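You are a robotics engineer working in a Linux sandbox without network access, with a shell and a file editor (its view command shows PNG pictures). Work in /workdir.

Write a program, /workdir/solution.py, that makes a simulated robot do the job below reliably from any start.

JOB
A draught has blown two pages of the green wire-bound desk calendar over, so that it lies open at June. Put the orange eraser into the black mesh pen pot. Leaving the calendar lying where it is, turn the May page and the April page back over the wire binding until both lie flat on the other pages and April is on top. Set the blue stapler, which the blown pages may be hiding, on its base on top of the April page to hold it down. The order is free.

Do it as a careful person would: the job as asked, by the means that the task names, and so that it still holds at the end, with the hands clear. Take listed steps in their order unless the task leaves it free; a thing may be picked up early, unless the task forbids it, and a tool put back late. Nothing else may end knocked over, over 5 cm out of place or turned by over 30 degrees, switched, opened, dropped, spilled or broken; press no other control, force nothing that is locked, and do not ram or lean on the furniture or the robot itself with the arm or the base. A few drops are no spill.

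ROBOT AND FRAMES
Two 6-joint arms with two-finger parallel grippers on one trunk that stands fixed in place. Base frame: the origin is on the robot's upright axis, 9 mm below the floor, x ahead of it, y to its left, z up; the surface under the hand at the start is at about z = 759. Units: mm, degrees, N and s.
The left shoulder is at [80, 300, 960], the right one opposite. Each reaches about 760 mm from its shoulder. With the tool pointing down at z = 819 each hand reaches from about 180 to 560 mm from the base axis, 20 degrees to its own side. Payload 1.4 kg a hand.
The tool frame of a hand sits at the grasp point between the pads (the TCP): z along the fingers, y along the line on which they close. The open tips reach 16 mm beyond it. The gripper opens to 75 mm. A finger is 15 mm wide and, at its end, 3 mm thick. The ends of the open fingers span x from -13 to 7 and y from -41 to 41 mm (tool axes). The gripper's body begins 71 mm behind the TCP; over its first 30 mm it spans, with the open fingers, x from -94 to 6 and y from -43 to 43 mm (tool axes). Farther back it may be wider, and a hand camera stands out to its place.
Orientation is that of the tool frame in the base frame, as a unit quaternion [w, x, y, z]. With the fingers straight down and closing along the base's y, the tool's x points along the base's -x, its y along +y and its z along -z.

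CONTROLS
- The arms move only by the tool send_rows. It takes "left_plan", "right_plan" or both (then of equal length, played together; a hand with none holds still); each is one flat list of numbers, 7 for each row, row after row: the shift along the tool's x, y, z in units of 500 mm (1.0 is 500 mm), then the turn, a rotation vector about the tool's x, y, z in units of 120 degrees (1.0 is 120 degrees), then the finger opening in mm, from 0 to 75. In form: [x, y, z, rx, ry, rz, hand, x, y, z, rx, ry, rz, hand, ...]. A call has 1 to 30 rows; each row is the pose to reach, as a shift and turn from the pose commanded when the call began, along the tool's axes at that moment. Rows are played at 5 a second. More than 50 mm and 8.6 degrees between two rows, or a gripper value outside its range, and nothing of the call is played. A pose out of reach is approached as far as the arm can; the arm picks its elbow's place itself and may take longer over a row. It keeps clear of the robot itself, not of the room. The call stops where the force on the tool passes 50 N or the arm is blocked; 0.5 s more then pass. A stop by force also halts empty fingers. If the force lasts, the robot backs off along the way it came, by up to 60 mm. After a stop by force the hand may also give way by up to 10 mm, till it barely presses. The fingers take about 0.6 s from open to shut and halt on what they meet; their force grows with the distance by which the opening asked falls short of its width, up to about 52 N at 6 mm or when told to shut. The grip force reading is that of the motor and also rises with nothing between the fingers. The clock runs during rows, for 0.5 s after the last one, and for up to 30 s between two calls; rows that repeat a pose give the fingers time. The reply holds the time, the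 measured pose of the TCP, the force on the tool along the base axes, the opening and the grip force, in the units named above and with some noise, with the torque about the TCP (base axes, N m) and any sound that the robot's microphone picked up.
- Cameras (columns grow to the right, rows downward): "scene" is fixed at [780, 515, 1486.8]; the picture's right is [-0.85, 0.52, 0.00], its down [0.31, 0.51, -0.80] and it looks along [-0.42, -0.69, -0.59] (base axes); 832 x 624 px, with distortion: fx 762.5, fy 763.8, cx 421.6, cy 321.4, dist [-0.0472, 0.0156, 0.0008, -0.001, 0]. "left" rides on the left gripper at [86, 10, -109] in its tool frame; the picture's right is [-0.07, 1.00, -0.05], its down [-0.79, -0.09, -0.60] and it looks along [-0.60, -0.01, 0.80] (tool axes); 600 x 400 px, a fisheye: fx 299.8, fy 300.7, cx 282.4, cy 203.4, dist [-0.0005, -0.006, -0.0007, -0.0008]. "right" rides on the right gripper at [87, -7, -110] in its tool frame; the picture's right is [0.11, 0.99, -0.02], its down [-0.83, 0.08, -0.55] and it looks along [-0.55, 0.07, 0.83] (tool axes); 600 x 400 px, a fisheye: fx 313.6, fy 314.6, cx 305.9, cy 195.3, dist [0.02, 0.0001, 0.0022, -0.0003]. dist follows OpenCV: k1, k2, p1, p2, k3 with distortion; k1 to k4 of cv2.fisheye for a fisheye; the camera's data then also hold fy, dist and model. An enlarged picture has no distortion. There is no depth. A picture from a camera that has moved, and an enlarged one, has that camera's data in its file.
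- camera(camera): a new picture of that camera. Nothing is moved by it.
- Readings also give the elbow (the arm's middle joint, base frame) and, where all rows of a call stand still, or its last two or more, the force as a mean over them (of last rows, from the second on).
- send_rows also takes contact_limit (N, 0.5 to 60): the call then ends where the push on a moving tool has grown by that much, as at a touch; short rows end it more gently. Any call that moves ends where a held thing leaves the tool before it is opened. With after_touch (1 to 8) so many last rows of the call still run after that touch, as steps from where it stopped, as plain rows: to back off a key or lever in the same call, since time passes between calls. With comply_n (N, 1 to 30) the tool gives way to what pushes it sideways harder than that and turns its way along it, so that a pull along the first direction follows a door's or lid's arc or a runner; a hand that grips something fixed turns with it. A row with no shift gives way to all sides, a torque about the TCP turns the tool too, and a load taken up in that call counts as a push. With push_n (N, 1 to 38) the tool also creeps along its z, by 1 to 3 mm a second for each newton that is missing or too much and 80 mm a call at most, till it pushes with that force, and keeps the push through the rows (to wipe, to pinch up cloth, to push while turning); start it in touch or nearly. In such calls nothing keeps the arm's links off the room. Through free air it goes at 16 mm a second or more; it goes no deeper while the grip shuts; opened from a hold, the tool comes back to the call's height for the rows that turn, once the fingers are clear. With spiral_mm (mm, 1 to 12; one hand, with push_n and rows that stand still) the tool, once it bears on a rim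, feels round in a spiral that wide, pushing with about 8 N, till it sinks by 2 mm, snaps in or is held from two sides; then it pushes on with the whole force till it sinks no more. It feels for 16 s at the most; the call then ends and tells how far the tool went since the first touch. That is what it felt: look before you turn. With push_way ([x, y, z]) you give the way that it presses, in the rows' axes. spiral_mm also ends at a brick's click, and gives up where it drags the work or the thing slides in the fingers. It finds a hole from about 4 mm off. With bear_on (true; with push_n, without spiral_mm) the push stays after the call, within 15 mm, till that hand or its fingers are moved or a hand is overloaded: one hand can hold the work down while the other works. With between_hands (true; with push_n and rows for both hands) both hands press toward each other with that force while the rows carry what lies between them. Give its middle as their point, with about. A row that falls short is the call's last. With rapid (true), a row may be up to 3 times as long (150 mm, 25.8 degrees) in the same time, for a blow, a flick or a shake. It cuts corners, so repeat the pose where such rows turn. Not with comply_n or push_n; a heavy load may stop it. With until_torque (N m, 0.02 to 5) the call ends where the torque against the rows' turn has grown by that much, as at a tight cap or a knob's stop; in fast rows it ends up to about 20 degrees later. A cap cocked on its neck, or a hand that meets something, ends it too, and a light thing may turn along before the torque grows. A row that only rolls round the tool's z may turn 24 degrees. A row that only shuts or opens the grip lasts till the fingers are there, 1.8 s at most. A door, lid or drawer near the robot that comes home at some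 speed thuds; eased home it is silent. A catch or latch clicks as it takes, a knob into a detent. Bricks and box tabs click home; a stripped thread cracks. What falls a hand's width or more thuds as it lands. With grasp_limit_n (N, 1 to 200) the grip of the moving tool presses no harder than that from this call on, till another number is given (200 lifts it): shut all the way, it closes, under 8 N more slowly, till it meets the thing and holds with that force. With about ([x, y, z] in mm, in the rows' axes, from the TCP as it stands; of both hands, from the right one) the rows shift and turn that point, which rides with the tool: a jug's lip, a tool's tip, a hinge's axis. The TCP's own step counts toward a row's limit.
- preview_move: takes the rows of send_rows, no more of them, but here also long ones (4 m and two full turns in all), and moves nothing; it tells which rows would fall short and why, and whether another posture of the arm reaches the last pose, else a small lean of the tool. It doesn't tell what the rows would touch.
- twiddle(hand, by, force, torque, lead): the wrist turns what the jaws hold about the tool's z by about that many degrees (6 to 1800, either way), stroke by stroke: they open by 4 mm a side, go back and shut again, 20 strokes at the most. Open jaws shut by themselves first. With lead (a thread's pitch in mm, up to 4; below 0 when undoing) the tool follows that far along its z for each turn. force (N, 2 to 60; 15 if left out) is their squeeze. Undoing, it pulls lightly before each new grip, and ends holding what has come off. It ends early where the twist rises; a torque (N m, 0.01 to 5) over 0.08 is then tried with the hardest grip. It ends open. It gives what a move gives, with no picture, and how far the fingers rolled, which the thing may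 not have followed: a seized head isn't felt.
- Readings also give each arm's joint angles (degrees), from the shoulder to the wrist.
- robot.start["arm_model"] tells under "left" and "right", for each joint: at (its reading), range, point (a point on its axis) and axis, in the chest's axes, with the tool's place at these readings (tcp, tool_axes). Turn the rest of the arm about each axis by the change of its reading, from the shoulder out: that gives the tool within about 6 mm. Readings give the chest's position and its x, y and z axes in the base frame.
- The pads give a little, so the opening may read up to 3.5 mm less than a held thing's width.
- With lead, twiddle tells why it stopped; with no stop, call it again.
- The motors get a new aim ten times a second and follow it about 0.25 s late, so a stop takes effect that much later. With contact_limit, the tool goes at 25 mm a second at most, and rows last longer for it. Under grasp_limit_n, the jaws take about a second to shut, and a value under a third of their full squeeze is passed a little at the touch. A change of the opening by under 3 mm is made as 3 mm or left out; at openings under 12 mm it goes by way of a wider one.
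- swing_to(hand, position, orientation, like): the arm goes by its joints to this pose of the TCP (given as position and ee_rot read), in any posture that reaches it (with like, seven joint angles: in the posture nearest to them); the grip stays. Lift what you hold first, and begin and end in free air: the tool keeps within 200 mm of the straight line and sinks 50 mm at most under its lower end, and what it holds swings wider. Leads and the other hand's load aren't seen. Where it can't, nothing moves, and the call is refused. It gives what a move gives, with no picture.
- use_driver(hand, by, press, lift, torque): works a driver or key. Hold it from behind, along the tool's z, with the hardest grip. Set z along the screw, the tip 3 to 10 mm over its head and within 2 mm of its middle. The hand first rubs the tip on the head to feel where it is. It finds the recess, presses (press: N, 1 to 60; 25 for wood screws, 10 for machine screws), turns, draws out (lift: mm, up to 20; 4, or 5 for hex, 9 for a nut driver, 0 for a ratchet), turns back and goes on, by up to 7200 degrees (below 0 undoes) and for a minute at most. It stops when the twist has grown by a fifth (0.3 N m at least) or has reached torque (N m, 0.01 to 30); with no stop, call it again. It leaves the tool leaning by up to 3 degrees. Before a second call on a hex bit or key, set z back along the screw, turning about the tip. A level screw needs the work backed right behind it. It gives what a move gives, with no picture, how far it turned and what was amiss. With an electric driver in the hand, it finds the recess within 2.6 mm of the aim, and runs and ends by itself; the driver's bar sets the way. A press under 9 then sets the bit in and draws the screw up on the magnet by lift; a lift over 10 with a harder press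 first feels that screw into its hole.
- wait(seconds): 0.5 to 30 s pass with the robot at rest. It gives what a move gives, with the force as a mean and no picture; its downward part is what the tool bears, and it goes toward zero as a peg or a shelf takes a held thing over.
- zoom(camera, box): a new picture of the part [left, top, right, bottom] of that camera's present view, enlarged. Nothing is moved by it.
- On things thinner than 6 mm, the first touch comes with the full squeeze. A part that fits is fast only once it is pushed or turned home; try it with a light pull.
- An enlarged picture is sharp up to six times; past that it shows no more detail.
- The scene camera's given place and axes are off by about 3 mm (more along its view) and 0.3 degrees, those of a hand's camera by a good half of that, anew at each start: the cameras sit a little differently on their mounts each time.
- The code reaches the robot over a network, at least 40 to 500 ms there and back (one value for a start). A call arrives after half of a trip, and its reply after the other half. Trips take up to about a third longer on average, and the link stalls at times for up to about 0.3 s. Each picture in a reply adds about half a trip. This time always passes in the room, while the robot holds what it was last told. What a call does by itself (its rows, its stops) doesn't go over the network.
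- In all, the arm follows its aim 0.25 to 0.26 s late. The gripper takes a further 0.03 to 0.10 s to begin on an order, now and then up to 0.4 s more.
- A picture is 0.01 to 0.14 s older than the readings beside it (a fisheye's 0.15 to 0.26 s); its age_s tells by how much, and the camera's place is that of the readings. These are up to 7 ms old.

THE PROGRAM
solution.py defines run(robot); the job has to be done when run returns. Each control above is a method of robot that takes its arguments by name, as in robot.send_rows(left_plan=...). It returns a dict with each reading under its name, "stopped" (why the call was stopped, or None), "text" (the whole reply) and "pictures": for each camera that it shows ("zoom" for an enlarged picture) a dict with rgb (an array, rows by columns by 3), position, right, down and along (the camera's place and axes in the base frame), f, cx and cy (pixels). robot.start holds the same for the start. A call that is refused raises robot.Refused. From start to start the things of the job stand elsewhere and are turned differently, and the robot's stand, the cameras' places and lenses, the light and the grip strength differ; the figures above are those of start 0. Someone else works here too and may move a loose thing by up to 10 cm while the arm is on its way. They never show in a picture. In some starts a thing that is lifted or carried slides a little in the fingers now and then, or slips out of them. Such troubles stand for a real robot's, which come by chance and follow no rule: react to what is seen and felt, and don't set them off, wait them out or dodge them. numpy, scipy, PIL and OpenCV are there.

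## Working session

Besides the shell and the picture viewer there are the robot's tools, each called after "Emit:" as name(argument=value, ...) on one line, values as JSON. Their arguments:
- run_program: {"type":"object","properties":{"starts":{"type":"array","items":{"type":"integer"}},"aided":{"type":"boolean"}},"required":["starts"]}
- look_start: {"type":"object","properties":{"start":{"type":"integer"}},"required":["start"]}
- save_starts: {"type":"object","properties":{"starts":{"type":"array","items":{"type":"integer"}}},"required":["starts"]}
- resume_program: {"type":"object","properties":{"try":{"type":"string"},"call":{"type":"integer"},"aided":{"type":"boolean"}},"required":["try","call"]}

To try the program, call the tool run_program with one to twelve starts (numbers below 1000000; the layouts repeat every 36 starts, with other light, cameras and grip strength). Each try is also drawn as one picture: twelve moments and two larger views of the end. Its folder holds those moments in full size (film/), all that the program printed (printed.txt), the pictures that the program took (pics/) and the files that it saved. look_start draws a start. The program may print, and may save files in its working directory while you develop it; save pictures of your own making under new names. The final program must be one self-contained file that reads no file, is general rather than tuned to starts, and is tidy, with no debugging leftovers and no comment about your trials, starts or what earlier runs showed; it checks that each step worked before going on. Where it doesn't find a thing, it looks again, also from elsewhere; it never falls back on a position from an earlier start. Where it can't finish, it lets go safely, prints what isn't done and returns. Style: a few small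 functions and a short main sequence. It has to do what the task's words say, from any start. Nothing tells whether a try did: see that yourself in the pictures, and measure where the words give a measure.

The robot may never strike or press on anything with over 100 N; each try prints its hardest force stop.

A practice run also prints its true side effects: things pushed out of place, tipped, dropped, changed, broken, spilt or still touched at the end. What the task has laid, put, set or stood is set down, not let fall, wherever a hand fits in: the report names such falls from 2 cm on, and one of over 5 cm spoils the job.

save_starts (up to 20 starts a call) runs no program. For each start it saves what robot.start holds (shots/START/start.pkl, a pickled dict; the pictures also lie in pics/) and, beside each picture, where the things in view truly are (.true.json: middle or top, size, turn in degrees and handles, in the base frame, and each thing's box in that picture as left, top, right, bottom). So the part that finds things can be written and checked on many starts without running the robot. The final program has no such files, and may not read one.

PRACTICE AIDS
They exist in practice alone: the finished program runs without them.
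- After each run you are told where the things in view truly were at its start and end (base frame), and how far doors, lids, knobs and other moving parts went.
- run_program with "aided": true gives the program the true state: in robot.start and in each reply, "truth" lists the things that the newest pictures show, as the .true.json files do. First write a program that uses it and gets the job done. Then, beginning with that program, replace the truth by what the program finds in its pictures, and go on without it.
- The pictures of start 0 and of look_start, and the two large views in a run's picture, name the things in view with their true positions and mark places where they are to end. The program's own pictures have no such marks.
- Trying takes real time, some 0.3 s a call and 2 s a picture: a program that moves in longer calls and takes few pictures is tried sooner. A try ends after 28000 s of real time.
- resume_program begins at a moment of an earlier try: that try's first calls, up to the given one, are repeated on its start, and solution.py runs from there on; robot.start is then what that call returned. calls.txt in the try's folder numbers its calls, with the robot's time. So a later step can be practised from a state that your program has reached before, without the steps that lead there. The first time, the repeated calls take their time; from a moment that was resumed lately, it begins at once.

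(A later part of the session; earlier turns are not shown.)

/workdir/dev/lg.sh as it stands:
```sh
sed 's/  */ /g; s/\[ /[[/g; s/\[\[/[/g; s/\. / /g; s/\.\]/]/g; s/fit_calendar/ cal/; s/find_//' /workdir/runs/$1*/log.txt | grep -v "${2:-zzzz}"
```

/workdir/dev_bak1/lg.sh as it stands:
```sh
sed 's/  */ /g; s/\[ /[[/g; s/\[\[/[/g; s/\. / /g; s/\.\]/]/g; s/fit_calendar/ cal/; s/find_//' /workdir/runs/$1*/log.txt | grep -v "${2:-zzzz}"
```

Emit:
run_program(starts=[228,229,230,231,232,233,234,235,236,237,238,239])

```text
start 228: the program ran to its end; ended at 166 s after 101 calls; force stops 0; side effects: none; picture: runs/020_start228/film.png
truly, at the start (base frame, mm): eraser middle [446.0, -47.0, 773.0], turned -1.0 degrees; pen pot middle [403.0, -196.0, 809.0], turned -91.0 degrees; april page middle [340.0, 25.0, 800.0], turned to 146.9 degrees (shut 0.0, open 335.0); may page middle [341.0, 25.0, 800.0], turned to 146.8 degrees (shut 0.0, open 335.0); stapler middle [300.0, 34.0, 774.0], turned -93.0 degrees; desk calendar middle [480.0, 22.0, 762.0], turned 89.0 degrees; hole punch lever middle [559.0, -434.0, 815.0], turned to -0.0 degrees (shut 0.0, open 16.0); hole punch middle [565.0, -442.0, 776.0], turned -144.0 degrees; stapler arm middle [300.0, 33.0, 800.0], turned to -0.0 degrees (shut 0.0, open 9.0); june page middle [467.0, 22.0, 766.0], turned to 0.2 degrees (shut 0.0, open 335.0); july page middle [467.0, 22.0, 766.0], turned to 0.2 degrees (shut 0.0, open 335.0); august page middle [467.0, 22.0, 766.0], turned to 0.1 degrees (shut 0.0, open 335.0); september page middle [467.0, 22.0, 765.0], turned to 0.1 degrees (shut 0.0, open 335.0); october page middle [467.0, 22.0, 765.0], turned to 0.1 degrees (shut 0.0, open 335.0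); november page middle [467.0, 22.0, 765.0], turned to 0.0 degrees (shut 0.0, open 335.0); december page middle [467.0, 22.0, 764.0], turned to -0.0 degrees (shut 0.0, open 335.0)
truly, at the end (base frame, mm): 
truly, parts that move: april page turns from 0 (shut) to 335 (open) degrees: 146.9 at the start, 146.9 to 147 on the way, 147 at the end; may page turns from 0 (shut) to 335 (open) degrees: 146.8 at the start, 146.8 to 147 on the way, 146.9 at the end; hole punch lever turns from 0 (shut) to 16 (open) degrees: -0 at the start, -0 to -0 on the way, -0 at the end; stapler arm turns from 0 (shut) to 9 (open) degrees: -0 at the start, -0 to -0 on the way, -0 at the end; june page turns from 0 (shut) to 335 (open) degrees: 0.2 at the start, 0.1 to 0.3 on the way, 0.3 at the end; july page turns from 0 (shut) to 335 (open) degrees: 0.2 at the start, 0.1 to 0.2 on the way, 0.2 at the end; august page turns from 0 (shut) to 335 (open) degrees: 0.1 at the start, 0.1 to 0.2 on the way, 0.2 at the end; september page turns from 0 (shut) to 335 (open) degrees: 0.1 at the start, 0.1 to 0.1 on the way, 0.1 at the end

start 229: the program ran to its end; ended at 201 s after 129 calls; force stops 0; side effects: none; picture: runs/020_start229/film.png
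truly, at the start (base frame, mm): eraser middle [537.0, 30.0, 764.0], turned -5.0 degrees; pen pot middle [483.0, -116.0, 798.0], turned -95.0 degrees; april page middle [437.0, 109.0, 792.0], turned to 146.0 degrees (shut 0.0, open 335.0); may page middle [437.0, 109.0, 792.0], turned to 146.0 degrees (shut 0.0, open 335.0); stapler middle [397.0, 100.0, 764.0], turned -109.0 degrees; desk calendar middle [576.0, 96.0, 753.0], turned 85.0 degrees; sparkling water bottle middle [568.0, 355.0, 855.0], turned -71.0 degrees; lid middle [568.0, 355.0, 958.0], turned -71.0 degrees; stapler arm middle [396.0, 99.0, 787.0], turned to -0.0 degrees (shut 0.0, open 9.0); hole punch lever middle [590.0, -404.0, 803.0], turned to -0.0 degrees (shut 0.0, open 16.0); mug middle [612.0, -247.0, 796.0], turned 161.0 degrees; hole punch middle [599.0, -402.0, 766.0], turned -80.0 degrees; pen middle [332.0, -544.0, 753.0], turned -15.0 degrees; june page middle [562.0, 98.0, 758.0], turned to 0.2 degrees (shut 0.0, open 335.0); july page middle [562.0, 98.0, 757.0], turned to 0.2 degrees (shut 0.0, open 335.0); august page middle [562.0, 98.0, 757.0], turned to 0.1 degrees (shut 0.0, open 335.0)
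truly, at the end (base frame, mm): eraser middle [475.0, -107.0, 784.0], turned 30.0 degrees; pen pot middle [485.0, -118.0, 798.0], turned -96.0 degrees; april page middle [561.0, 94.0, 758.0], turned to 0.2 degrees (shut 0.0, open 335.0); may page middle [561.0, 94.0, 758.0], turned to 0.1 degrees (shut 0.0, open 335.0); stapler middle [562.0, 119.0, 773.0], turned -125.0 degrees; desk calendar middle [574.0, 93.0, 753.0], turned 85.0 degrees; lid middle [568.0, 355.0, 958.0], turned -71.0 degrees; sparkling water bottle middle [568.0, 355.0, 855.0], turned -71.0 degrees; pen middle [332.0, -544.0, 753.0], turned -15.0 degrees; pen middle [288.0, -585.0, 753.0], turned 0.0 degrees; hole punch lever middle [590.0, -404.0, 803.0], turned to -0.0 degrees (shut 0.0, open 16.0); stapler arm middle [562.0, 118.0, 797.0], turned to -0.0 degrees (shut 0.0, open 9.0); mug middle [612.0, -247.0, 796.0], turned 161.0 degrees; hole punch middle [599.0, -402.0, 766.0], turned -80.0 degrees; june page middle [561.0, 94.0, 757.0], turned to 0.1 degrees (shut 0.0, open 335.0); july page middle [561.0, 94.0, 757.0], turned to 0.1 degrees (shut 0.0, open 335.0)
truly, parts that move: april page turns from 0 (shut) to 335 (open) degrees: 146 at the start, 0.1 to 146.2 on the way, 0.2 at the end; may page turns from 0 (shut) to 335 (open) degrees: 146 at the start, 0.1 to 146.2 on the way, 0.1 at the end; stapler arm turns from 0 (shut) to 9 (open) degrees: -0 at the start, -0 to -0 on the way, -0 at the end; hole punch lever turns from 0 (shut) to 16 (open) degrees: -0 at the start, -0 to -0 on the way, -0 at the end; june page turns from 0 (shut) to 335 (open) degrees: 0.2 at the start, 0.1 to 0.3 on the way, 0.1 at the end; july page turns from 0 (shut) to 335 (open) degrees: 0.2 at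 the start, 0.1 to 0.2 on the way, 0.1 at the end; august page turns from 0 (shut) to 335 (open) degrees: 0.1 at the start, 0 to 0.2 on the way, 0.1 at the end; september page turns from 0 (shut) to 335 (open) degrees: 0.1 at the start, 0 to 0.1 on the way, 0.1 at the end
stuck: the fingers missed the eraser

start 230: the program ran to its end; ended at 169 s after 103 calls; force stops 0; side effects: none; picture: runs/020_start230/film.png
truly, at the start (base frame, mm): eraser middle [476.0, -61.0, 769.0], turned -5.0 degrees; pen pot middle [423.0, -207.0, 802.0], turned -95.0 degrees; april page middle [374.0, 18.0, 795.0], turned to 148.1 degrees (shut 0.0, open 335.0); may page middle [375.0, 18.0, 796.0], turned to 148.0 degrees (shut 0.0, open 335.0); stapler middle [340.0, 33.0, 769.0], turned -99.0 degrees; desk calendar middle [515.0, 6.0, 758.0], turned 85.0 degrees; hole punch lever middle [568.0, -441.0, 807.0], turned to -0.0 degrees (shut 0.0, open 16.0); hole punch middle [577.0, -446.0, 771.0], turned -119.0 degrees; stapler arm middle [340.0, 32.0, 793.0], turned to -0.0 degrees (shut 0.0, open 9.0); june page middle [501.0, 7.0, 763.0], turned to 0.2 degrees (shut 0.0, open 335.0); july page middle [501.0, 7.0, 763.0], turned to 0.2 degrees (shut 0.0, open 335.0); august page middle [501.0, 7.0, 762.0], turned to 0.1 degrees (shut 0.0, open 335.0); september page middle [501.0, 7.0, 762.0], turned to 0.1 degrees (shut 0.0, open 335.0); october page middle [501.0, 7.0, 762.0], turned to 0.1 degrees (shut 0.0, open 335.0); november page middle [501.0, 7.0, 761.0], turned to 0.0 degrees (shut 0.0, open 335.0); december page middle [501.0, 7.0, 761.0], turned to -0.0 degrees (shut 0.0, open 335.0)
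truly, at the end (base frame, mm): eraser middle [427.0, -210.0, 763.0], turned 103.0 degrees; pen pot middle [427.0, -210.0, 802.0], turned -96.0 degrees; april page middle [503.0, 15.0, 763.0], turned to 0.1 degrees (shut 0.0, open 335.0); may page middle [503.0, 15.0, 763.0], turned to 0.1 degrees (shut 0.0, open 335.0); stapler middle [505.0, 21.0, 778.0], turned -97.0 degrees; desk calendar middle [517.0, 14.0, 758.0], turned 84.0 degrees; hole punch lever middle [568.0, -441.0, 807.0], turned to -0.0 degrees (shut 0.0, open 16.0); stapler arm middle [505.0, 19.0, 802.0], turned to -0.0 degrees (shut 0.0, open 9.0); pen middle [275.0, -636.0, 758.0], turned -15.0 degrees; hole punch middle [577.0, -446.0, 771.0], turned -119.0 degrees; june page middle [503.0, 15.0, 763.0], turned to 0.1 degrees (shut 0.0, open 335.0); july page middle [503.0, 15.0, 762.0], turned to 0.1 degrees (shut 0.0, open 335.0); august page middle [503.0, 15.0, 762.0], turned to 0.1 degrees (shut 0.0, open 335.0); september page middle [503.0, 15.0, 762.0], turned to 0.0 degrees (shut 0.0, open 335.0); october page middle [503.0, 15.0, 761.0], turned to 0.0 degrees (shut 0.0, open 335.0); november page middle [503.0, 15.0, 761.0], turned to 0.0 degrees (shut 0.0, open 335.0)
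truly, parts that move: april page turns from 0 (shut) to 335 (open) degrees: 148.1 at the start, 0.1 to 149.1 on the way, 0.1 at the end; may page turns from 0 (shut) to 335 (open) degrees: 148 at the start, 0.1 to 149.1 on the way, 0.1 at the end; hole punch lever turns from 0 (shut) to 16 (open) degrees: -0 at the start, -0 to -0 on the way, -0 at the end; stapler arm turns from 0 (shut) to 9 (open) degrees: -0 at the start, -0 to -0 on the way, -0 at the end; june page turns from 0 (shut) to 335 (open) degrees: 0.2 at the start, 0 to 0.3 on the way, 0.1 at the end; july page turns from 0 (shut) to 335 (open) degrees: 0.2 at the start, 0 to 0.2 on the way, 0.1 at the end; august page turns from 0 (shut) to 335 (open) degrees: 0.1 at the start, 0 to 0.2 on the way, 0.1 at the end; september page turns from 0 (shut) to 335 (open) degrees: 0.1 at the start, 0 to 0.1 on the way, 0 at the end

start 231: the program ran to its end; ended at 226 s after 128 calls; force stops 0; side effects: none; picture: runs/020_start231/film.png
truly, at the start (base frame, mm): eraser middle [447.0, 17.0, 770.0], turned 4.0 degrees; pen pot middle [419.0, -135.0, 803.0], turned -86.0 degrees; april page middle [333.0, 79.0, 794.0], turned to 150.0 degrees (shut 0.0, open 335.0); may page middle [333.0, 79.0, 794.0], turned to 150.0 degrees (shut 0.0, open 335.0); stapler middle [291.0, 84.0, 770.0], turned -83.0 degrees; desk calendar middle [474.0, 90.0, 759.0], turned 94.0 degrees; hole punch lever middle [553.0, -417.0, 809.0], turned to -0.0 degrees (shut 0.0, open 16.0); sparkling water bottle middle [574.0, -193.0, 861.0], turned -156.0 degrees; lid middle [574.0, -193.0, 964.0], turned -156.0 degrees; hole punch middle [562.0, -416.0, 772.0], turned -86.0 degrees; june page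 middle [460.0, 89.0, 763.0], turned to 0.2 degrees (shut 0.0, open 335.0); july page middle [460.0, 89.0, 763.0], turned to 0.2 degrees (shut 0.0, open 335.0); august page middle [460.0, 89.0, 763.0], turned to 0.1 degrees (shut 0.0, open 335.0); september page middle [460.0, 89.0, 762.0], turned to 0.1 degrees (shut 0.0, open 335.0); october page middle [460.0, 89.0, 762.0], turned to 0.1 degrees (shut 0.0, open 335.0); november page middle [460.0, 89.0, 762.0], turned to 0.0 degrees (shut 0.0, open 335.0)
truly, at the end (base frame, mm): eraser middle [421.0, -142.0, 764.0], turned -168.0 degrees; pen pot middle [421.0, -137.0, 803.0], turned -85.0 degrees; april page middle [465.0, 94.0, 763.0], turned to 0.1 degrees (shut 0.0, open 335.0); may page middle [465.0, 94.0, 763.0], turned to 0.1 degrees (shut 0.0, open 335.0); stapler middle [461.0, 94.0, 780.0], turned -95.0 degrees; desk calendar middle [479.0, 95.0, 758.0], turned 94.0 degrees; lid middle [574.0, -193.0, 964.0], turned -156.0 degrees; stapler arm middle [461.0, 93.0, 804.0], turned to -0.0 degrees (shut 0.0, open 9.0); sparkling water bottle middle [574.0, -193.0, 861.0], turned -156.0 degrees; june page middle [465.0, 94.0, 763.0], turned to 0.1 degrees (shut 0.0, open 335.0); july page middle [465.0, 94.0, 763.0], turned to 0.1 degrees (shut 0.0, open 335.0); september page middle [465.0, 94.0, 762.0], turned to 0.1 degrees (shut 0.0, open 335.0); october page middle [465.0, 94.0, 762.0], turned to 0.0 degrees (shut 0.0, open 335.0); hole punch lever middle [553.0, -417.0, 809.0], turned to -0.0 degrees (shut 0.0, open 16.0); calendar stand middle [481.0, 95.0, 757.0], turned to -0.0 degrees (shut 0.0, open 24.0); pen middle [343.0, -583.0, 759.0], turned -6.0 degrees
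truly, parts that move: april page turns from 0 (shut) to 335 (open) degrees: 150 at the start, 0 to 150.2 on the way, 0.1 at the end; may page turns from 0 (shut) to 335 (open) degrees: 150 at the start, 0 to 150.2 on the way, 0.1 at the end; hole punch lever turns from 0 (shut) to 16 (open) degrees: -0 at the start, -0 to -0 on the way, -0 at the end; june page turns from 0 (shut) to 335 (open) degrees: 0.2 at the start, 0 to 0.3 on the way, 0.1 at the end; july page turns from 0 (shut) to 335 (open) degrees: 0.2 at the start, -0 to 0.2 on the way, 0.1 at the end; august page turns from 0 (shut) to 335 (open) degrees: 0.1 at the start, -0 to 0.2 on the way, 0.1 at the end; september page turns from 0 (shut) to 335 (open) degrees: 0.1 at the start, -0 to 0.1 on the way, 0.1 at the end; october page turns from 0 (shut) to 335 (open) degrees: 0.1 at the start, 0 to 0.1 on the way, 0 at the end
stuck: the fingers missed the eraser

start 232: the program ran to its end; ended at 202 s after 102 calls; force stops 0; side effects: none; picture: runs/020_start232/film.png
truly, at the start (base frame, mm): eraser middle [503.0, 32.0, 767.0], turned 7.0 degrees; pen pot middle [481.0, -122.0, 803.0], turned -83.0 degrees; april page middle [385.0, 89.0, 788.0], turned to 152.3 degrees (shut 0.0, open 335.0); may page middle [385.0, 89.0, 789.0], turned to 152.2 degrees (shut 0.0, open 335.0); stapler middle [335.0, 94.0, 767.0], turned -78.0 degrees; desk calendar middle [528.0, 105.0, 755.0], turned 97.0 degrees; stapler arm middle [335.0, 92.0, 793.0], turned to -0.0 degrees (shut 0.0, open 9.0); hole punch lever middle [632.0, -330.0, 806.0], turned to -0.0 degrees (shut 0.0, open 16.0); june page middle [514.0, 103.0, 760.0], turned to 0.2 degrees (shut 0.0, open 335.0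); july page middle [514.0, 103.0, 760.0], turned to 0.2 degrees (shut 0.0, open 335.0); august page middle [514.0, 103.0, 759.0], turned to 0.1 degrees (shut 0.0, open 335.0); september page middle [514.0, 103.0, 759.0], turned to 0.1 degrees (shut 0.0, open 335.0); october page middle [514.0, 103.0, 759.0], turned to 0.1 degrees (shut 0.0, open 335.0); november page middle [514.0, 103.0, 758.0], turned to 0.0 degrees (shut 0.0, open 335.0); december page middle [514.0, 103.0, 758.0], turned to -0.0 degrees (shut 0.0, open 335.0); calendar stand middle [530.0, 105.0, 754.0], turned to -0.0 degrees (shut 0.0, open 24.0)
truly, at the end (base frame, mm): eraser middle [492.0, -148.0, 788.0], turned 38.0 degrees; pen pot middle [483.0, -124.0, 803.0], turned -83.0 degrees; april page middle [522.0, 109.0, 760.0], turned to 0.1 degrees (shut 0.0, open 335.0); may page middle [522.0, 109.0, 760.0], turned to 0.1 degrees (shut 0.0, open 335.0); stapler middle [519.0, 124.0, 777.0], turned -113.0 degrees; desk calendar middle [536.0, 110.0, 755.0], turned 96.0 degrees; stapler arm middle [519.0, 123.0, 802.0], turned to -0.0 degrees (shut 0.0, open 9.0); june page middle [522.0, 109.0, 760.0], turned to 0.1 degrees (shut 0.0, open 335.0); july page middle [522.0, 109.0, 760.0], turned to 0.1 degrees (shut 0.0, open 335.0); august page middle [522.0, 109.0, 759.0], turned to 0.1 degrees (shut 0.0, open 335.0); october page middle [522.0, 109.0, 759.0], turned to 0.0 degrees (shut 0.0, open 335.0); pen middle [422.0, -572.0, 756.0], turned -3.0 degrees; calendar stand middle [538.0, 110.0, 754.0], turned to -0.0 degrees (shut 0.0, open 24.0); hole punch lever middle [632.0, -330.0, 806.0], turned to -0.0 degrees (shut 0.0, open 16.0); pen middle [387.0, -621.0, 756.0], turned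 12.0 degrees; hole punch middle [639.0, -338.0, 769.0], turned -138.0 degrees
truly, parts that move: april page turns from 0 (shut) to 335 (open) degrees: 152.3 at the start, 0.1 to 152.8 on the way, 0.1 at the end; may page turns from 0 (shut) to 335 (open) degrees: 152.2 at the start, 0.1 to 152.7 on the way, 0.1 at the end; stapler arm turns from 0 (shut) to 9 (open) degrees: -0 at the start, -0 to -0 on the way, -0 at the end; hole punch lever turns from 0 (shut) to 16 (open) degrees: -0 at the start, -0 to -0 on the way, -0 at the end; june page turns from 0 (shut) to 335 (open) degrees: 0.2 at the start, 0.1 to 0.3 on the way, 0.1 at the end; july page turns from 0 (shut) to 335 (open) degrees: 0.2 at the start, 0.1 to 0.2 on the way, 0.1 at the end; august page turns from 0 (shut) to 335 (open) degrees: 0.1 at the start, 0.1 to 0.2 on the way, 0.1 at the end; september page turns from 0 (shut) to 335 (open) degrees: 0.1 at the start, 0 to 0.1 on the way, 0 at the end

start 233: the program ran to its end; ended at 150 s after 99 calls; force stops 0; side effects: none; picture: runs/020_start233/film.png
truly, at the start (base frame, mm): eraser middle [493.0, 23.0, 760.0], turned 0.0 degrees; pen pot middle [453.0, -127.0, 795.0], turned -90.0 degrees; april page middle [384.0, 93.0, 785.0], turned to 149.1 degrees (shut 0.0, open 335.0); may page middle [384.0, 93.0, 785.0], turned to 149.1 degrees (shut 0.0, open 335.0); stapler middle [346.0, 101.0, 760.0], turned -82.0 degrees; desk calendar middle [525.0, 93.0, 749.0], turned 90.0 degrees; hole punch lever middle [528.0, -350.0, 799.0], turned to -0.0 degrees (shut 0.0, open 16.0); hole punch middle [537.0, -351.0, 762.0], turned -96.0 degrees; stapler arm middle [347.0, 100.0, 785.0], turned to -0.0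 degrees (shut 0.0, open 9.0); lid middle [622.0, 412.0, 898.0], turned -63.0 degrees; coffee jar middle [622.0, 412.0, 826.0], turned -63.0 degrees; june page middle [512.0, 93.0, 753.0], turned to 0.2 degrees (shut 0.0, open 335.0); july page middle [512.0, 93.0, 753.0], turned to 0.2 degrees (shut 0.0, open 335.0); august page middle [512.0, 93.0, 753.0], turned to 0.1 degrees (shut 0.0, open 335.0); september page middle [512.0, 93.0, 752.0], turned to 0.1 degrees (shut 0.0, open 335.0); october page middle [512.0, 93.0, 752.0], turned to 0.1 degrees (shut 0.0, open 335.0)
truly, at the end (base frame, mm): eraser middle [431.0, -138.0, 781.0], turned 62.0 degrees; pen pot middle [454.0, -127.0, 795.0], turned -90.0 degrees; april page middle [513.0, 96.0, 754.0], turned to 0.1 degrees (shut 0.0, open 335.0); may page middle [513.0, 96.0, 754.0], turned to 0.1 degrees (shut 0.0, open 335.0); stapler middle [504.0, 98.0, 770.0], turned -111.0 degrees; desk calendar middle [526.0, 96.0, 749.0], turned 90.0 degrees; hole punch lever middle [528.0, -350.0, 799.0], turned to -0.0 degrees (shut 0.0, open 16.0); stapler arm middle [504.0, 96.0, 795.0], turned to -0.0 degrees (shut 0.0, open 9.0); hole punch middle [537.0, -351.0, 762.0], turned -96.0 degrees; lid middle [622.0, 412.0, 898.0], turned -63.0 degrees; pen middle [343.0, -567.0, 749.0], turned -10.0 degrees; june page middle [513.0, 96.0, 753.0], turned to 0.1 degrees (shut 0.0, open 335.0); july page middle [513.0, 96.0, 753.0], turned to 0.1 degrees (shut 0.0, open 335.0); august page middle [513.0, 96.0, 753.0], turned to 0.1 degrees (shut 0.0, open 335.0); september page middle [513.0, 96.0, 752.0], turned to 0.1 degrees (shut 0.0, open 335.0); october page middle [513.0, 96.0, 752.0], turned to 0.0 degrees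 (shut 0.0, open 335.0)
truly, parts that move: april page turns from 0 (shut) to 335 (open) degrees: 149.1 at the start, 0.1 to 149.5 on the way, 0.1 at the end; may page turns from 0 (shut) to 335 (open) degrees: 149.1 at the start, 0.1 to 149.5 on the way, 0.1 at the end; hole punch lever turns from 0 (shut) to 16 (open) degrees: -0 at the start, -0 to -0 on the way, -0 at the end; stapler arm turns from 0 (shut) to 9 (open) degrees: -0 at the start, -0 to -0 on the way, -0 at the end; june page turns from 0 (shut) to 335 (open) degrees: 0.2 at the start, 0.1 to 0.3 on the way, 0.1 at the end; july page turns from 0 (shut) to 335 (open) degrees: 0.2 at the start, 0.1 to 0.2 on the way, 0.1 at the end; august page turns from 0 (shut) to 335 (open) degrees: 0.1 at the start, 0.1 to 0.2 on the way, 0.1 at the end; september page turns from 0 (shut) to 335 (open) degrees: 0.1 at the start, 0 to 0.1 on the way, 0.1 at the end

start 234: the program ran to its end; ended at 169 s after 107 calls; force stops 0; side effects: none; picture: runs/020_start234/film.png
truly, at the start (base frame, mm): eraser middle [541.0, 67.0, 763.0], turned 4.0 degrees; pen pot middle [511.0, -86.0, 797.0], turned -86.0 degrees; april page middle [428.0, 129.0, 788.0], turned to 149.6 degrees (shut 0.0, open 335.0); may page middle [428.0, 129.0, 788.0], turned to 149.6 degrees (shut 0.0, open 335.0); stapler middle [394.0, 137.0, 762.0], turned -85.0 degrees; desk calendar middle [569.0, 139.0, 752.0], turned 94.0 degrees; stapler arm middle [394.0, 136.0, 785.0], turned to -0.0 degrees (shut 0.0, open 9.0); hole punch lever middle [604.0, -319.0, 801.0], turned to -0.0 degrees (shut 0.0, open 16.0); hole punch middle [613.0, -316.0, 765.0], turned -66.0 degrees; june page middle [555.0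, 138.0, 757.0], turned to 0.2 degrees (shut 0.0, open 335.0); july page middle [555.0, 138.0, 756.0], turned to 0.2 degrees (shut 0.0, open 335.0); august page middle [555.0, 138.0, 756.0], turned to 0.1 degrees (shut 0.0, open 335.0); september page middle [555.0, 138.0, 756.0], turned to 0.1 degrees (shut 0.0, open 335.0); october page middle [555.0, 138.0, 755.0], turned to 0.1 degrees (shut 0.0, open 335.0); november page middle [555.0, 138.0, 755.0], turned to 0.0 degrees (shut 0.0, open 335.0); december page middle [555.0, 138.0, 755.0], turned to -0.0 degrees (shut 0.0, open 335.0)
truly, at the end (base frame, mm): eraser middle [510.0, -85.0, 757.0], turned -20.0 degrees; pen pot middle [511.0, -86.0, 797.0], turned -86.0 degrees; april page middle [559.0, 139.0, 757.0], turned to 0.2 degrees (shut 0.0, open 335.0); may page middle [559.0, 139.0, 757.0], turned to 0.2 degrees (shut 0.0, open 335.0); stapler middle [551.0, 160.0, 772.0], turned -116.0 degrees; desk calendar middle [573.0, 140.0, 752.0], turned 94.0 degrees; stapler arm middle [551.0, 159.0, 795.0], turned to -0.0 degrees (shut 0.0, open 9.0); pen middle [431.0, -532.0, 753.0], turned -6.0 degrees; hole punch lever middle [604.0, -319.0, 801.0], turned to -0.0 degrees (shut 0.0, open 16.0); pen middle [394.0, -579.0, 753.0], turned 9.0 degrees; june page middle [559.0, 139.0, 757.0], turned to 0.1 degrees (shut 0.0, open 335.0); july page middle [559.0, 139.0, 756.0], turned to 0.1 degrees (shut 0.0, open 335.0); august page middle [559.0, 139.0, 756.0], turned to 0.1 degrees (shut 0.0, open 335.0); september page middle [559.0, 139.0, 756.0], turned to 0.1 degrees (shut 0.0, open 335.0); october page middle [559.0, 139.0, 755.0], turned to 0.0 degrees (shut 0.0, open 335.0); november page middle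 [559.0, 139.0, 755.0], turned to 0.0 degrees (shut 0.0, open 335.0)
truly, parts that move: april page turns from 0 (shut) to 335 (open) degrees: 149.6 at the start, 0.1 to 149.7 on the way, 0.2 at the end; may page turns from 0 (shut) to 335 (open) degrees: 149.6 at the start, 0.1 to 149.6 on the way, 0.2 at the end; stapler arm turns from 0 (shut) to 9 (open) degrees: -0 at the start, -0 to -0 on the way, -0 at the end; hole punch lever turns from 0 (shut) to 16 (open) degrees: -0 at the start, -0 to -0 on the way, -0 at the end; june page turns from 0 (shut) to 335 (open) degrees: 0.2 at the start, 0.1 to 0.3 on the way, 0.1 at the end; july page turns from 0 (shut) to 335 (open) degrees: 0.2 at the start, 0.1 to 0.2 on the way, 0.1 at the end; august page turns from 0 (shut) to 335 (open) degrees: 0.1 at the start, 0.1 to 0.2 on the way, 0.1 at the end; september page turns from 0 (shut) to 335 (open) degrees: 0.1 at the start, 0 to 0.1 on the way, 0.1 at the end

start 235: the program ran to its end; ended at 205 s after 104 calls; force stops 0; side effects: none; picture: runs/020_start235/film.png
truly, at the start (base frame, mm): eraser middle [516.0, 27.0, 759.0], turned 5.0 degrees; pen pot middle [490.0, -126.0, 796.0], turned -85.0 degrees; april page middle [407.0, 88.0, 792.0], turned to 141.1 degrees (shut 0.0, open 335.0); may page middle [407.0, 88.0, 792.0], turned to 141.0 degrees (shut 0.0, open 335.0); stapler middle [359.0, 75.0, 760.0], turned -103.0 degrees; desk calendar middle [542.0, 100.0, 748.0], turned 95.0 degrees; hole punch lever middle [607.0, -339.0, 797.0], turned to -0.0 degrees (shut 0.0, open 16.0); stapler arm middle [359.0, 74.0, 788.0], turned to -0.0 degrees (shut 0.0, open 9.0); hole punch middle [616.0, -339.0, 761.0],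 turned -90.0 degrees; june page middle [528.0, 99.0, 752.0], turned to 0.2 degrees (shut 0.0, open 335.0); august page middle [528.0, 99.0, 752.0], turned to 0.1 degrees (shut 0.0, open 335.0); september page middle [528.0, 99.0, 751.0], turned to 0.1 degrees (shut 0.0, open 335.0); october page middle [528.0, 99.0, 751.0], turned to 0.1 degrees (shut 0.0, open 335.0); calendar stand middle [545.0, 100.0, 746.0], turned to -0.0 degrees (shut 0.0, open 24.0); pen middle [419.0, -574.0, 749.0], turned -5.0 degrees; pen middle [383.0, -622.0, 749.0], turned 10.0 degrees
truly, at the end (base frame, mm): eraser middle [489.0, -127.0, 754.0], turned 5.0 degrees; pen pot middle [490.0, -126.0, 796.0], turned -85.0 degrees; april page middle [526.0, 94.0, 753.0], turned to 0.1 degrees (shut 0.0, open 335.0); may page middle [526.0, 94.0, 752.0], turned to 0.1 degrees (shut 0.0, open 335.0); stapler middle [531.0, 123.0, 770.0], turned -115.0 degrees; desk calendar middle [539.0, 96.0, 748.0], turned 95.0 degrees; stapler arm middle [531.0, 122.0, 797.0], turned to -0.0 degrees (shut 0.0, open 9.0); hole punch lever middle [607.0, -339.0, 797.0], turned to -0.0 degrees (shut 0.0, open 16.0); june page middle [526.0, 94.0, 752.0], turned to 0.1 degrees (shut 0.0, open 335.0); august page middle [526.0, 94.0, 752.0], turned to 0.1 degrees (shut 0.0, open 335.0); pen middle [419.0, -574.0, 749.0], turned -5.0 degrees; calendar stand middle [542.0, 96.0, 746.0], turned to -0.0 degrees (shut 0.0, open 24.0)
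truly, parts that move: april page turns from 0 (shut) to 335 (open) degrees: 141.1 at the start, 0.1 to 141.3 on the way, 0.1 at the end; may page turns from 0 (shut) to 335 (open) degrees: 141 at the start, 0.1 to 141.3 on the way, 0.1 at the end; hole punch lever turns from 0 (shut) to 16 (open) degrees: -0 at the start, -0 to -0 on the way, -0 at the end; stapler arm turns from 0 (shut) to 9 (open) degrees: -0 at the start, -0 to -0 on the way, -0 at the end; june page turns from 0 (shut) to 335 (open) degrees: 0.2 at the start, 0.1 to 0.3 on the way, 0.1 at the end; august page turns from 0 (shut) to 335 (open) degrees: 0.1 at the start, 0 to 0.2 on the way, 0.1 at the end; september page turns from 0 (shut) to 335 (open) degrees: 0.1 at the start, 0 to 0.1 on the way, 0 at the end; october page turns from 0 (shut) to 335 (open) degrees: 0.1 at the start, 0 to 0.1 on the way, 0 at the end

start 236: the program ran to its end; ended at 157 s after 101 calls; force stops 0; side effects: none; picture: runs/020_start236/film.png
truly, at the start (base frame, mm): eraser middle [455.0, -42.0, 762.0], turned 0.0 degrees; pen pot middle [414.0, -191.0, 795.0], turned -90.0 degrees; april page middle [349.0, 29.0, 790.0], turned to 146.1 degrees (shut 0.0, open 335.0); may page middle [349.0, 29.0, 790.0], turned to 146.1 degrees (shut 0.0, open 335.0); stapler middle [318.0, 36.0, 763.0], turned -79.0 degrees; desk calendar middle [488.0, 28.0, 751.0], turned 90.0 degrees; hole punch lever middle [525.0, -409.0, 802.0], turned to -0.0 degrees (shut 0.0, open 16.0); hole punch middle [533.0, -402.0, 765.0], turned -46.0 degrees; stapler arm middle [318.0, 35.0, 788.0], turned to -0.0 degrees (shut 0.0, open 9.0); june page middle [474.0, 28.0, 756.0], turned to 0.2 degrees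 (shut 0.0, open 335.0); july page middle [474.0, 28.0, 755.0], turned to 0.2 degrees (shut 0.0, open 335.0); august page middle [474.0, 28.0, 755.0], turned to 0.1 degrees (shut 0.0, open 335.0); september page middle [474.0, 28.0, 755.0], turned to 0.1 degrees (shut 0.0, open 335.0); december page middle [474.0, 28.0, 754.0], turned to -0.0 degrees (shut 0.0, open 335.0); calendar stand middle [491.0, 28.0, 749.0], turned to -0.0 degrees (shut 0.0, open 24.0); pen middle [300.0, -630.0, 751.0], turned -10.0 degrees
truly, at the end (base frame, mm): eraser middle [418.0, -194.0, 756.0], turned -175.0 degrees; pen pot middle [416.0, -192.0, 795.0], turned -91.0 degrees; april page middle [474.0, 28.0, 756.0], turned to 0.1 degrees (shut 0.0, open 335.0); may page middle [474.0, 28.0, 756.0], turned to 0.1 degrees (shut 0.0, open 335.0); stapler middle [477.0, 29.0, 772.0], turned -91.0 degrees; desk calendar middle [488.0, 28.0, 751.0], turned 90.0 degrees; hole punch lever middle [525.0, -409.0, 802.0], turned to -0.0 degrees (shut 0.0, open 16.0); hole punch middle [533.0, -402.0, 765.0], turned -46.0 degrees; stapler arm middle [477.0, 28.0, 797.0], turned to -0.0 degrees (shut 0.0, open 9.0); june page middle [474.0, 28.0, 755.0], turned to 0.1 degrees (shut 0.0, open 335.0); september page middle [474.0, 28.0, 755.0], turned to 0.0 degrees (shut 0.0, open 335.0); january page middle [474.0, 28.0, 748.0], turned to 360.0 degrees (shut 0.0, open 335.0); pen middle [300.0, -630.0, 751.0], turned -10.0 degrees; calendar stand middle [491.0, 28.0, 749.0], turned to -0.0 degrees (shut 0.0, open 24.0)
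truly, parts that move: april page turns from 0 (shut) to 335 (open) degrees: 146.1 at the start, 0.1 to 146.2 on the way, 0.1 at the end; may page turns from 0 (shut) to 335 (open) degrees: 146.1 at the start, 0.1 to 146.2 on the way, 0.1 at the end; hole punch lever turns from 0 (shut) to 16 (open) degrees: -0 at the start, -0 to -0 on the way, -0 at the end; stapler arm turns from 0 (shut) to 9 (open) degrees: -0 at the start, -0 to -0 on the way, -0 at the end; june page turns from 0 (shut) to 335 (open) degrees: 0.2 at the start, 0 to 0.3 on the way, 0.1 at the end; july page turns from 0 (shut) to 335 (open) degrees: 0.2 at the start, 0 to 0.2 on the way, 0.1 at the end; august page turns from 0 (shut) to 335 (open) degrees: 0.1 at the start, 0 to 0.2 on the way, 0.1 at the end; september page turns from 0 (shut) to 335 (open) degrees: 0.1 at the start, 0 to 0.1 on the way, 0 at the end

start 237: the program ran to its end; ended at 227 s after 134 calls; force stops 0; side effects: none; picture: runs/020_start237/film.png
truly, at the start (base frame, mm): eraser middle [469.0, -103.0, 769.0], turned -2.0 degrees; pen pot middle [424.0, -252.0, 801.0], turned -92.0 degrees; april page middle [363.0, -29.0, 796.0], turned to 147.1 degrees (shut 0.0, open 335.0); may page middle [364.0, -29.0, 796.0], turned to 147.0 degrees (shut 0.0, open 335.0); stapler middle [320.0, -36.0, 770.0], turned -94.0 degrees; desk calendar middle [504.0, -34.0, 758.0], turned 88.0 degrees; hole punch lever middle [525.0, -469.0, 810.0], turned to -0.0 degrees (shut 0.0, open 16.0); hole punch middle [535.0, -467.0, 772.0], turned -75.0 degrees; stapler arm middle [320.0, -37.0, 797.0], turned to -0.0 degrees (shut 0.0, open 9.0); june page middle [490.0, -34.0, 762.0], turned to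 0.2 degrees (shut 0.0, open 335.0); july page middle [490.0, -34.0, 762.0], turned to 0.2 degrees (shut 0.0, open 335.0); august page middle [490.0, -34.0, 762.0], turned to 0.1 degrees (shut 0.0, open 335.0); september page middle [490.0, -34.0, 761.0], turned to 0.1 degrees (shut 0.0, open 335.0); october page middle [490.0, -34.0, 761.0], turned to 0.1 degrees (shut 0.0, open 335.0); november page middle [490.0, -34.0, 761.0], turned to 0.0 degrees (shut 0.0, open 335.0); december page middle [490.0, -34.0, 760.0], turned to -0.0 degrees (shut 0.0, open 335.0)
truly, at the end (base frame, mm): eraser middle [419.0, -253.0, 763.0], turned 116.0 degrees; pen pot middle [424.0, -251.0, 801.0], turned -92.0 degrees; april page middle [490.0, -33.0, 763.0], turned to 0.1 degrees (shut 0.0, open 335.0); may page middle [490.0, -33.0, 762.0], turned to 0.1 degrees (shut 0.0, open 335.0); stapler middle [493.0, -36.0, 780.0], turned -93.0 degrees; desk calendar middle [504.0, -34.0, 758.0], turned 88.0 degrees; hole punch lever middle [525.0, -469.0, 810.0], turned to -0.0 degrees (shut 0.0, open 16.0); stapler arm middle [493.0, -37.0, 806.0], turned to -0.0 degrees (shut 0.0, open 9.0); hole punch middle [535.0, -467.0, 772.0], turned -75.0 degrees; june page middle [490.0, -33.0, 762.0], turned to 0.1 degrees (shut 0.0, open 335.0); july page middle [490.0, -33.0, 762.0], turned to 0.1 degrees (shut 0.0, open 335.0); august page middle [490.0, -33.0, 762.0], turned to 0.1 degrees (shut 0.0, open 335.0); september page middle [490.0, -33.0, 761.0], turned to 0.0 degrees (shut 0.0, open 335.0); october page middle [490.0, -33.0, 761.0], turned to 0.0 degrees (shut 0.0, open 335.0); november page middle [490.0, -33.0, 761.0], turned to 0.0 degrees (shut 0.0, open 335.0); december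 page middle [490.0, -33.0, 760.0], turned to -0.0 degrees (shut 0.0, open 335.0)
truly, parts that move: april page turns from 0 (shut) to 335 (open) degrees: 147.1 at the start, 0 to 147.2 on the way, 0.1 at the end; may page turns from 0 (shut) to 335 (open) degrees: 147 at the start, 0 to 147.1 on the way, 0.1 at the end; hole punch lever turns from 0 (shut) to 16 (open) degrees: -0 at the start, -0 to -0 on the way, -0 at the end; stapler arm turns from 0 (shut) to 9 (open) degrees: -0 at the start, -0 to -0 on the way, -0 at the end; june page turns from 0 (shut) to 335 (open) degrees: 0.2 at the start, 0 to 0.3 on the way, 0.1 at the end; july page turns from 0 (shut) to 335 (open) degrees: 0.2 at the start, 0 to 0.2 on the way, 0.1 at the end; august page turns from 0 (shut) to 335 (open) degrees: 0.1 at the start, 0 to 0.2 on the way, 0.1 at the end; september page turns from 0 (shut) to 335 (open) degrees: 0.1 at the start, 0 to 0.1 on the way, 0 at the end
stuck: the fingers missed the eraser

start 238: the program ran to its end; ended at 160 s after 99 calls; force stops 0; side effects: none; picture: runs/020_start238/film.png
truly, at the start (base frame, mm): eraser middle [548.0, -37.0, 760.0], turned 0.0 degrees; pen pot middle [507.0, -187.0, 796.0], turned -90.0 degrees; april page middle [439.0, 33.0, 784.0], turned to 150.6 degrees (shut 0.0, open 335.0); may page middle [439.0, 33.0, 784.0], turned to 150.5 degrees (shut 0.0, open 335.0); stapler middle [391.0, 34.0, 760.0], turned -101.0 degrees; desk calendar middle [581.0, 32.0, 749.0], turned 90.0 degrees; hole punch lever middle [569.0, -408.0, 800.0], turned to -0.0 degrees (shut 0.0, open 16.0); hole punch middle [577.0, -413.0, 763.0], turned -125.0 degrees; sparkling water bottle middle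 [663.0, 286.0, 851.0], turned -99.0 degrees; lid middle [663.0, 286.0, 955.0], turned -99.0 degrees; stapler arm middle [391.0, 32.0, 784.0], turned to -0.0 degrees (shut 0.0, open 9.0); june page middle [567.0, 32.0, 754.0], turned to 0.2 degrees (shut 0.0, open 335.0); july page middle [567.0, 32.0, 754.0], turned to 0.2 degrees (shut 0.0, open 335.0); august page middle [567.0, 32.0, 753.0], turned to 0.1 degrees (shut 0.0, open 335.0); september page middle [567.0, 32.0, 753.0], turned to 0.1 degrees (shut 0.0, open 335.0); october page middle [567.0, 32.0, 753.0], turned to 0.1 degrees (shut 0.0, open 335.0)
truly, at the end (base frame, mm): eraser middle [512.0, -188.0, 755.0], turned 152.0 degrees; pen pot middle [508.0, -194.0, 796.0], turned -90.0 degrees; april page middle [570.0, 33.0, 754.0], turned to 0.2 degrees (shut 0.0, open 335.0); may page middle [570.0, 33.0, 754.0], turned to 0.1 degrees (shut 0.0, open 335.0); stapler middle [571.0, 54.0, 770.0], turned -121.0 degrees; desk calendar middle [584.0, 33.0, 749.0], turned 90.0 degrees; hole punch lever middle [569.0, -408.0, 800.0], turned to -0.0 degrees (shut 0.0, open 16.0); lid middle [663.0, 286.0, 955.0], turned -99.0 degrees; hole punch middle [577.0, -413.0, 763.0], turned -125.0 degrees; pen middle [395.0, -626.0, 750.0], turned -10.0 degrees; sparkling water bottle middle [663.0, 286.0, 851.0], turned -99.0 degrees; stapler arm middle [571.0, 53.0, 794.0], turned to -0.0 degrees (shut 0.0, open 9.0)
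truly, parts that move: april page turns from 0 (shut) to 335 (open) degrees: 150.6 at the start, 0 to 150.7 on the way, 0.2 at the end; may page turns from 0 (shut) to 335 (open) degrees: 150.5 at the start, 0 to 150.6 on the way, 0.1 at the end; hole punch lever turns from 0 (shut) to 16 (open) degrees: -0 at the start, -0 to -0 on the way, -0 at the end; stapler arm turns from 0 (shut) to 9 (open) degrees: -0 at the start, -0 to -0 on the way, -0 at the end; june page turns from 0 (shut) to 335 (open) degrees: 0.2 at the start, 0 to 0.3 on the way, 0.1 at the end; july page turns from 0 (shut) to 335 (open) degrees: 0.2 at the start, 0 to 0.2 on the way, 0.1 at the end; august page turns from 0 (shut) to 335 (open) degrees: 0.1 at the start, 0 to 0.2 on the way, 0.1 at the end; september page turns from 0 (shut) to 335 (open) degrees: 0.1 at the start, 0 to 0.1 on the way, 0.1 at the end

start 239: the program ran to its end; ended at 169 s after 107 calls; force stops 0; side effects: none; picture: runs/020_start239/film.png
truly, at the start (base frame, mm): eraser middle [623.0, -142.0, 763.0], turned -4.0 degrees; pen pot middle [573.0, -289.0, 796.0], turned -94.0 degrees; april page middle [517.0, -64.0, 786.0], turned to 152.3 degrees (shut 0.0, open 335.0); may page middle [518.0, -64.0, 786.0], turned to 152.2 degrees (shut 0.0, open 335.0); stapler middle [466.0, -64.0, 765.0], turned -82.0 degrees; desk calendar middle [660.0, -74.0, 752.0], turned 86.0 degrees; stapler arm middle [466.0, -65.0, 791.0], turned to -0.0 degrees (shut 0.0, open 9.0)
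truly, at the end (base frame, mm): eraser middle [586.0, -282.0, 781.0], turned 176.0 degrees; pen pot middle [572.0, -288.0, 796.0], turned -95.0 degrees; april page middle [647.0, -73.0, 757.0], turned to 0.1 degrees (shut 0.0, open 335.0); may page middle [647.0, -73.0, 757.0], turned to 0.1 degrees (shut 0.0, open 335.0); stapler middle [648.0, -55.0, 774.0], turned -123.0 degrees; desk calendar middle [661.0, -74.0, 752.0], turned 86.0 degrees
truly, parts that move: april page turns from 0 (shut) to 335 (open) degrees: 152.3 at the start, 0.1 to 152.3 on the way, 0.1 at the end; may page turns from 0 (shut) to 335 (open) degrees: 152.2 at the start, 0.1 to 152.3 on the way, 0.1 at the end; stapler arm turns from 0 (shut) to 9 (open) degrees: -0 at the start, -0 to -0 on the way, -0 at the end; june page turns from 0 (shut) to 335 (open) degrees: 0.2 at the start, 0.1 to 0.3 on the way, 0.1 at the end; july page turns from 0 (shut) to 335 (open) degrees: 0.2 at the start, 0.1 to 0.2 on the way, 0.1 at the end; august page turns from 0 (shut) to 335 (open) degrees: 0.1 at the start, 0 to 0.2 on the way, 0.1 at the end; october page turns from 0 (shut) to 335 (open) degrees: 0.1 at the start, 0 to 0.1 on the way, 0 at the end; november page turns from 0 (shut) to 335 (open) degrees: 0 at the start, 0 to 0 on the way, 0 at the end
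```

```bash
cd /workdir/dev; ls ../runs/020_start228 ../runs/020_start228/pics | tr '\n' ' '; cat ../runs/020_start228/printed.txt; tail -4 ../runs/020_start228/calls.txt; sh lg.sh 020_start228 "rank left" | sed -n '22,80p' | cut -c1-150
```

```text
../runs/020_start228: calls.txt film film.png log.txt pics printed.txt solution.py  ../runs/020_start228/pics: 000_left.json 000_left.png 000_right.json 000_right.png 000_scene.json 000_scene.png 006_right.json 006_right.png 011_right.json 011_right.png 012_scene.json 012_scene.png 017_right.json 017_right.png 018_scene.json 018_scene.png 022_right.json 022_right.png 029_right.json 029_right.png 045_right.json 045_right.png 052_right.json 052_right.png 061_right.json 061_right.png 066_right.json 066_right.png 082_right.json 082_right.png 083_scene.json 083_scene.png 087_right.json 087_right.png 093_right.json 093_right.png 100_right.json 100_right.png 115_scene.json 115_scene.png 119_right.json 119_right.png 98 156.8 s send_rows
99 158.1 s wait
100 158.2 s camera
101 166.1 s send_rows
rank right eraser n184 5 [50 -69 56] yaw0 lean20 . [60 -69 6] yaw0 lean20
settle [60 -69 9] yaw0 lean20 err [-1.2 -0.2 0.3] trim [1.5 -0.3 -2.2]
grip (0, 25) -> 22.6 at [63 -68 6] yaw0 lean20
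grip (0, 25) -> 22.6 at [63 -68 6] yaw0 lean20
rank right pot n99 30 [11 -218 114] yaw0 lean5 . [11 -218 93] yaw0 lean5
view #37 right [10 -217 157] yaw-0 lean4 q[16 24 85 67 91 20]
calendar June [-1.1 -3.2 0.7] [0.2 0.8 -0.2] 0.67
pot hand [10 -220 -6] y0 [84 84 103] 0.56
rank right pot n99 30 [10 -220 114] yaw0 lean5 . [10 -220 93] yaw0 lean5
settle [10 -220 114] yaw0 lean5 err [0.7 0.7 1.5] trim [0.2 -0.6 -2.7]
view #43 right [11 -219 115] yaw-0 lean6 q[15 24 94 56 91 19]
pot_stands_at True
grip (33.6,) -> 33.8 at [12 -218 94] yaw-0 lean6
view #50 right [-15 -226 191] yaw14 lean10 q[16 12 92 66 90 6]
calendar June [0.6 3.5 -3.7] [0.4 0.1 0.3] 0.67
pot hand [12 -223 -6] y0 [85 85 103] 0.76
eraser_in_pot True
stow_eraser ====== done
rank right pages n7 35 [-135 -103 86] yaw78 lean24 . [38 -92 105] yaw78 lean24
view #54 right [-78 -109 190] yaw44 lean10 q[40 12 92 64 89 0]
calendar June [-0.2 2.2 1.4] [0.2 0.2 -0.1] 0.64
raised_page_angle 146.25
grip (0,) -> 0.0 at [-78 -110 188] yaw45 lean10
rank right pages n7 34 [-135 -103 86] yaw78 lean24 . [38 -92 105] yaw78 lean24
settle [-135 -103 86] yaw78 lean24 err [-0.7 0.9 0.3] trim [0.1 -1.6 -3.4]
grip (75,) -> 75.0 at [24 -98 125] yaw79 lean23
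view #67 right [42 -26 148] yaw46 lean16 q[38 42 58 63 88 -4]
calendar April [4.9 2.2 1.3] [0.4 0.4 -0.2] 0.72
calendar April [1.4 1.2 0.2] [0.3 0.5 -0.2] 0.72
calendar June [4.3 -1.4 -5.1] [3.7 -1 2.3] 0.53
shows_april True
turn_pages ====== done
stapler scene [-99 7 -6] y89 [158 40 59] 0.95
view #72 right [-113 -13 169] yaw60 lean10 q[54 25 80 64 88 -2]
stapler hand [-99 8 -6] y88 [155 39 58] 0.96
on_page False
rank right stapler n156 2 [-99 13 17] yaw88 lean20 . [72 -18 92] yaw90 lean20
grip (75,) -> 75.0 at [-113 -13 169] yaw60 lean10
rank right stapler n156 2 [-99 13 17] yaw88 lean20 . [72 -18 92] yaw90 lean20
view #77 right [-101 -26 124] yaw88 lean19 q[50 18 101 44 78 -32]
stapler hand [-99 9 -6] y88 [158 40 59] 0.95
rank right stapler n156 1 [-99 14 18] yaw88 lean20 . [72 -18 93] yaw90 lean20
settle [-99 14 18] yaw88 lean20 err [0.5 0.8 1 ] trim [-0.3 0.2 -2.7]
view #83 right [-98 15 19] yaw88 lean21 q[53 33 105 24 78 -30]
between_fingers True
grip (0, 200) -> 36.6 at [-100 15 18] yaw88 lean20
grip (0, 200) -> 36.6 at [-100 15 18] yaw88 lean20
settle [-99 14 51] yaw88 lean20 err [-0.5 1.5 1 ] trim [5 6.4 10 ]
settle [72 5 32] yaw90 lean20 err [-1 0.2 -3 ] trim [2.7 -3.3 10.9]
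grip (76.6,) -> 74.5 at [71 6 26] yaw90 lean20
stapler scene None
view #100 right [45 -44 177] yaw60 lean20 q[35 37 61 64 81 -20]
calendar April [-1 3.6 6.5] [-2 2.5 -1.3] 0.53
stapler hand [74 -3 4] y89 [156 40 58] 0.97
on_page True
set_stapler ====== done
cpu 32 calls 101
```

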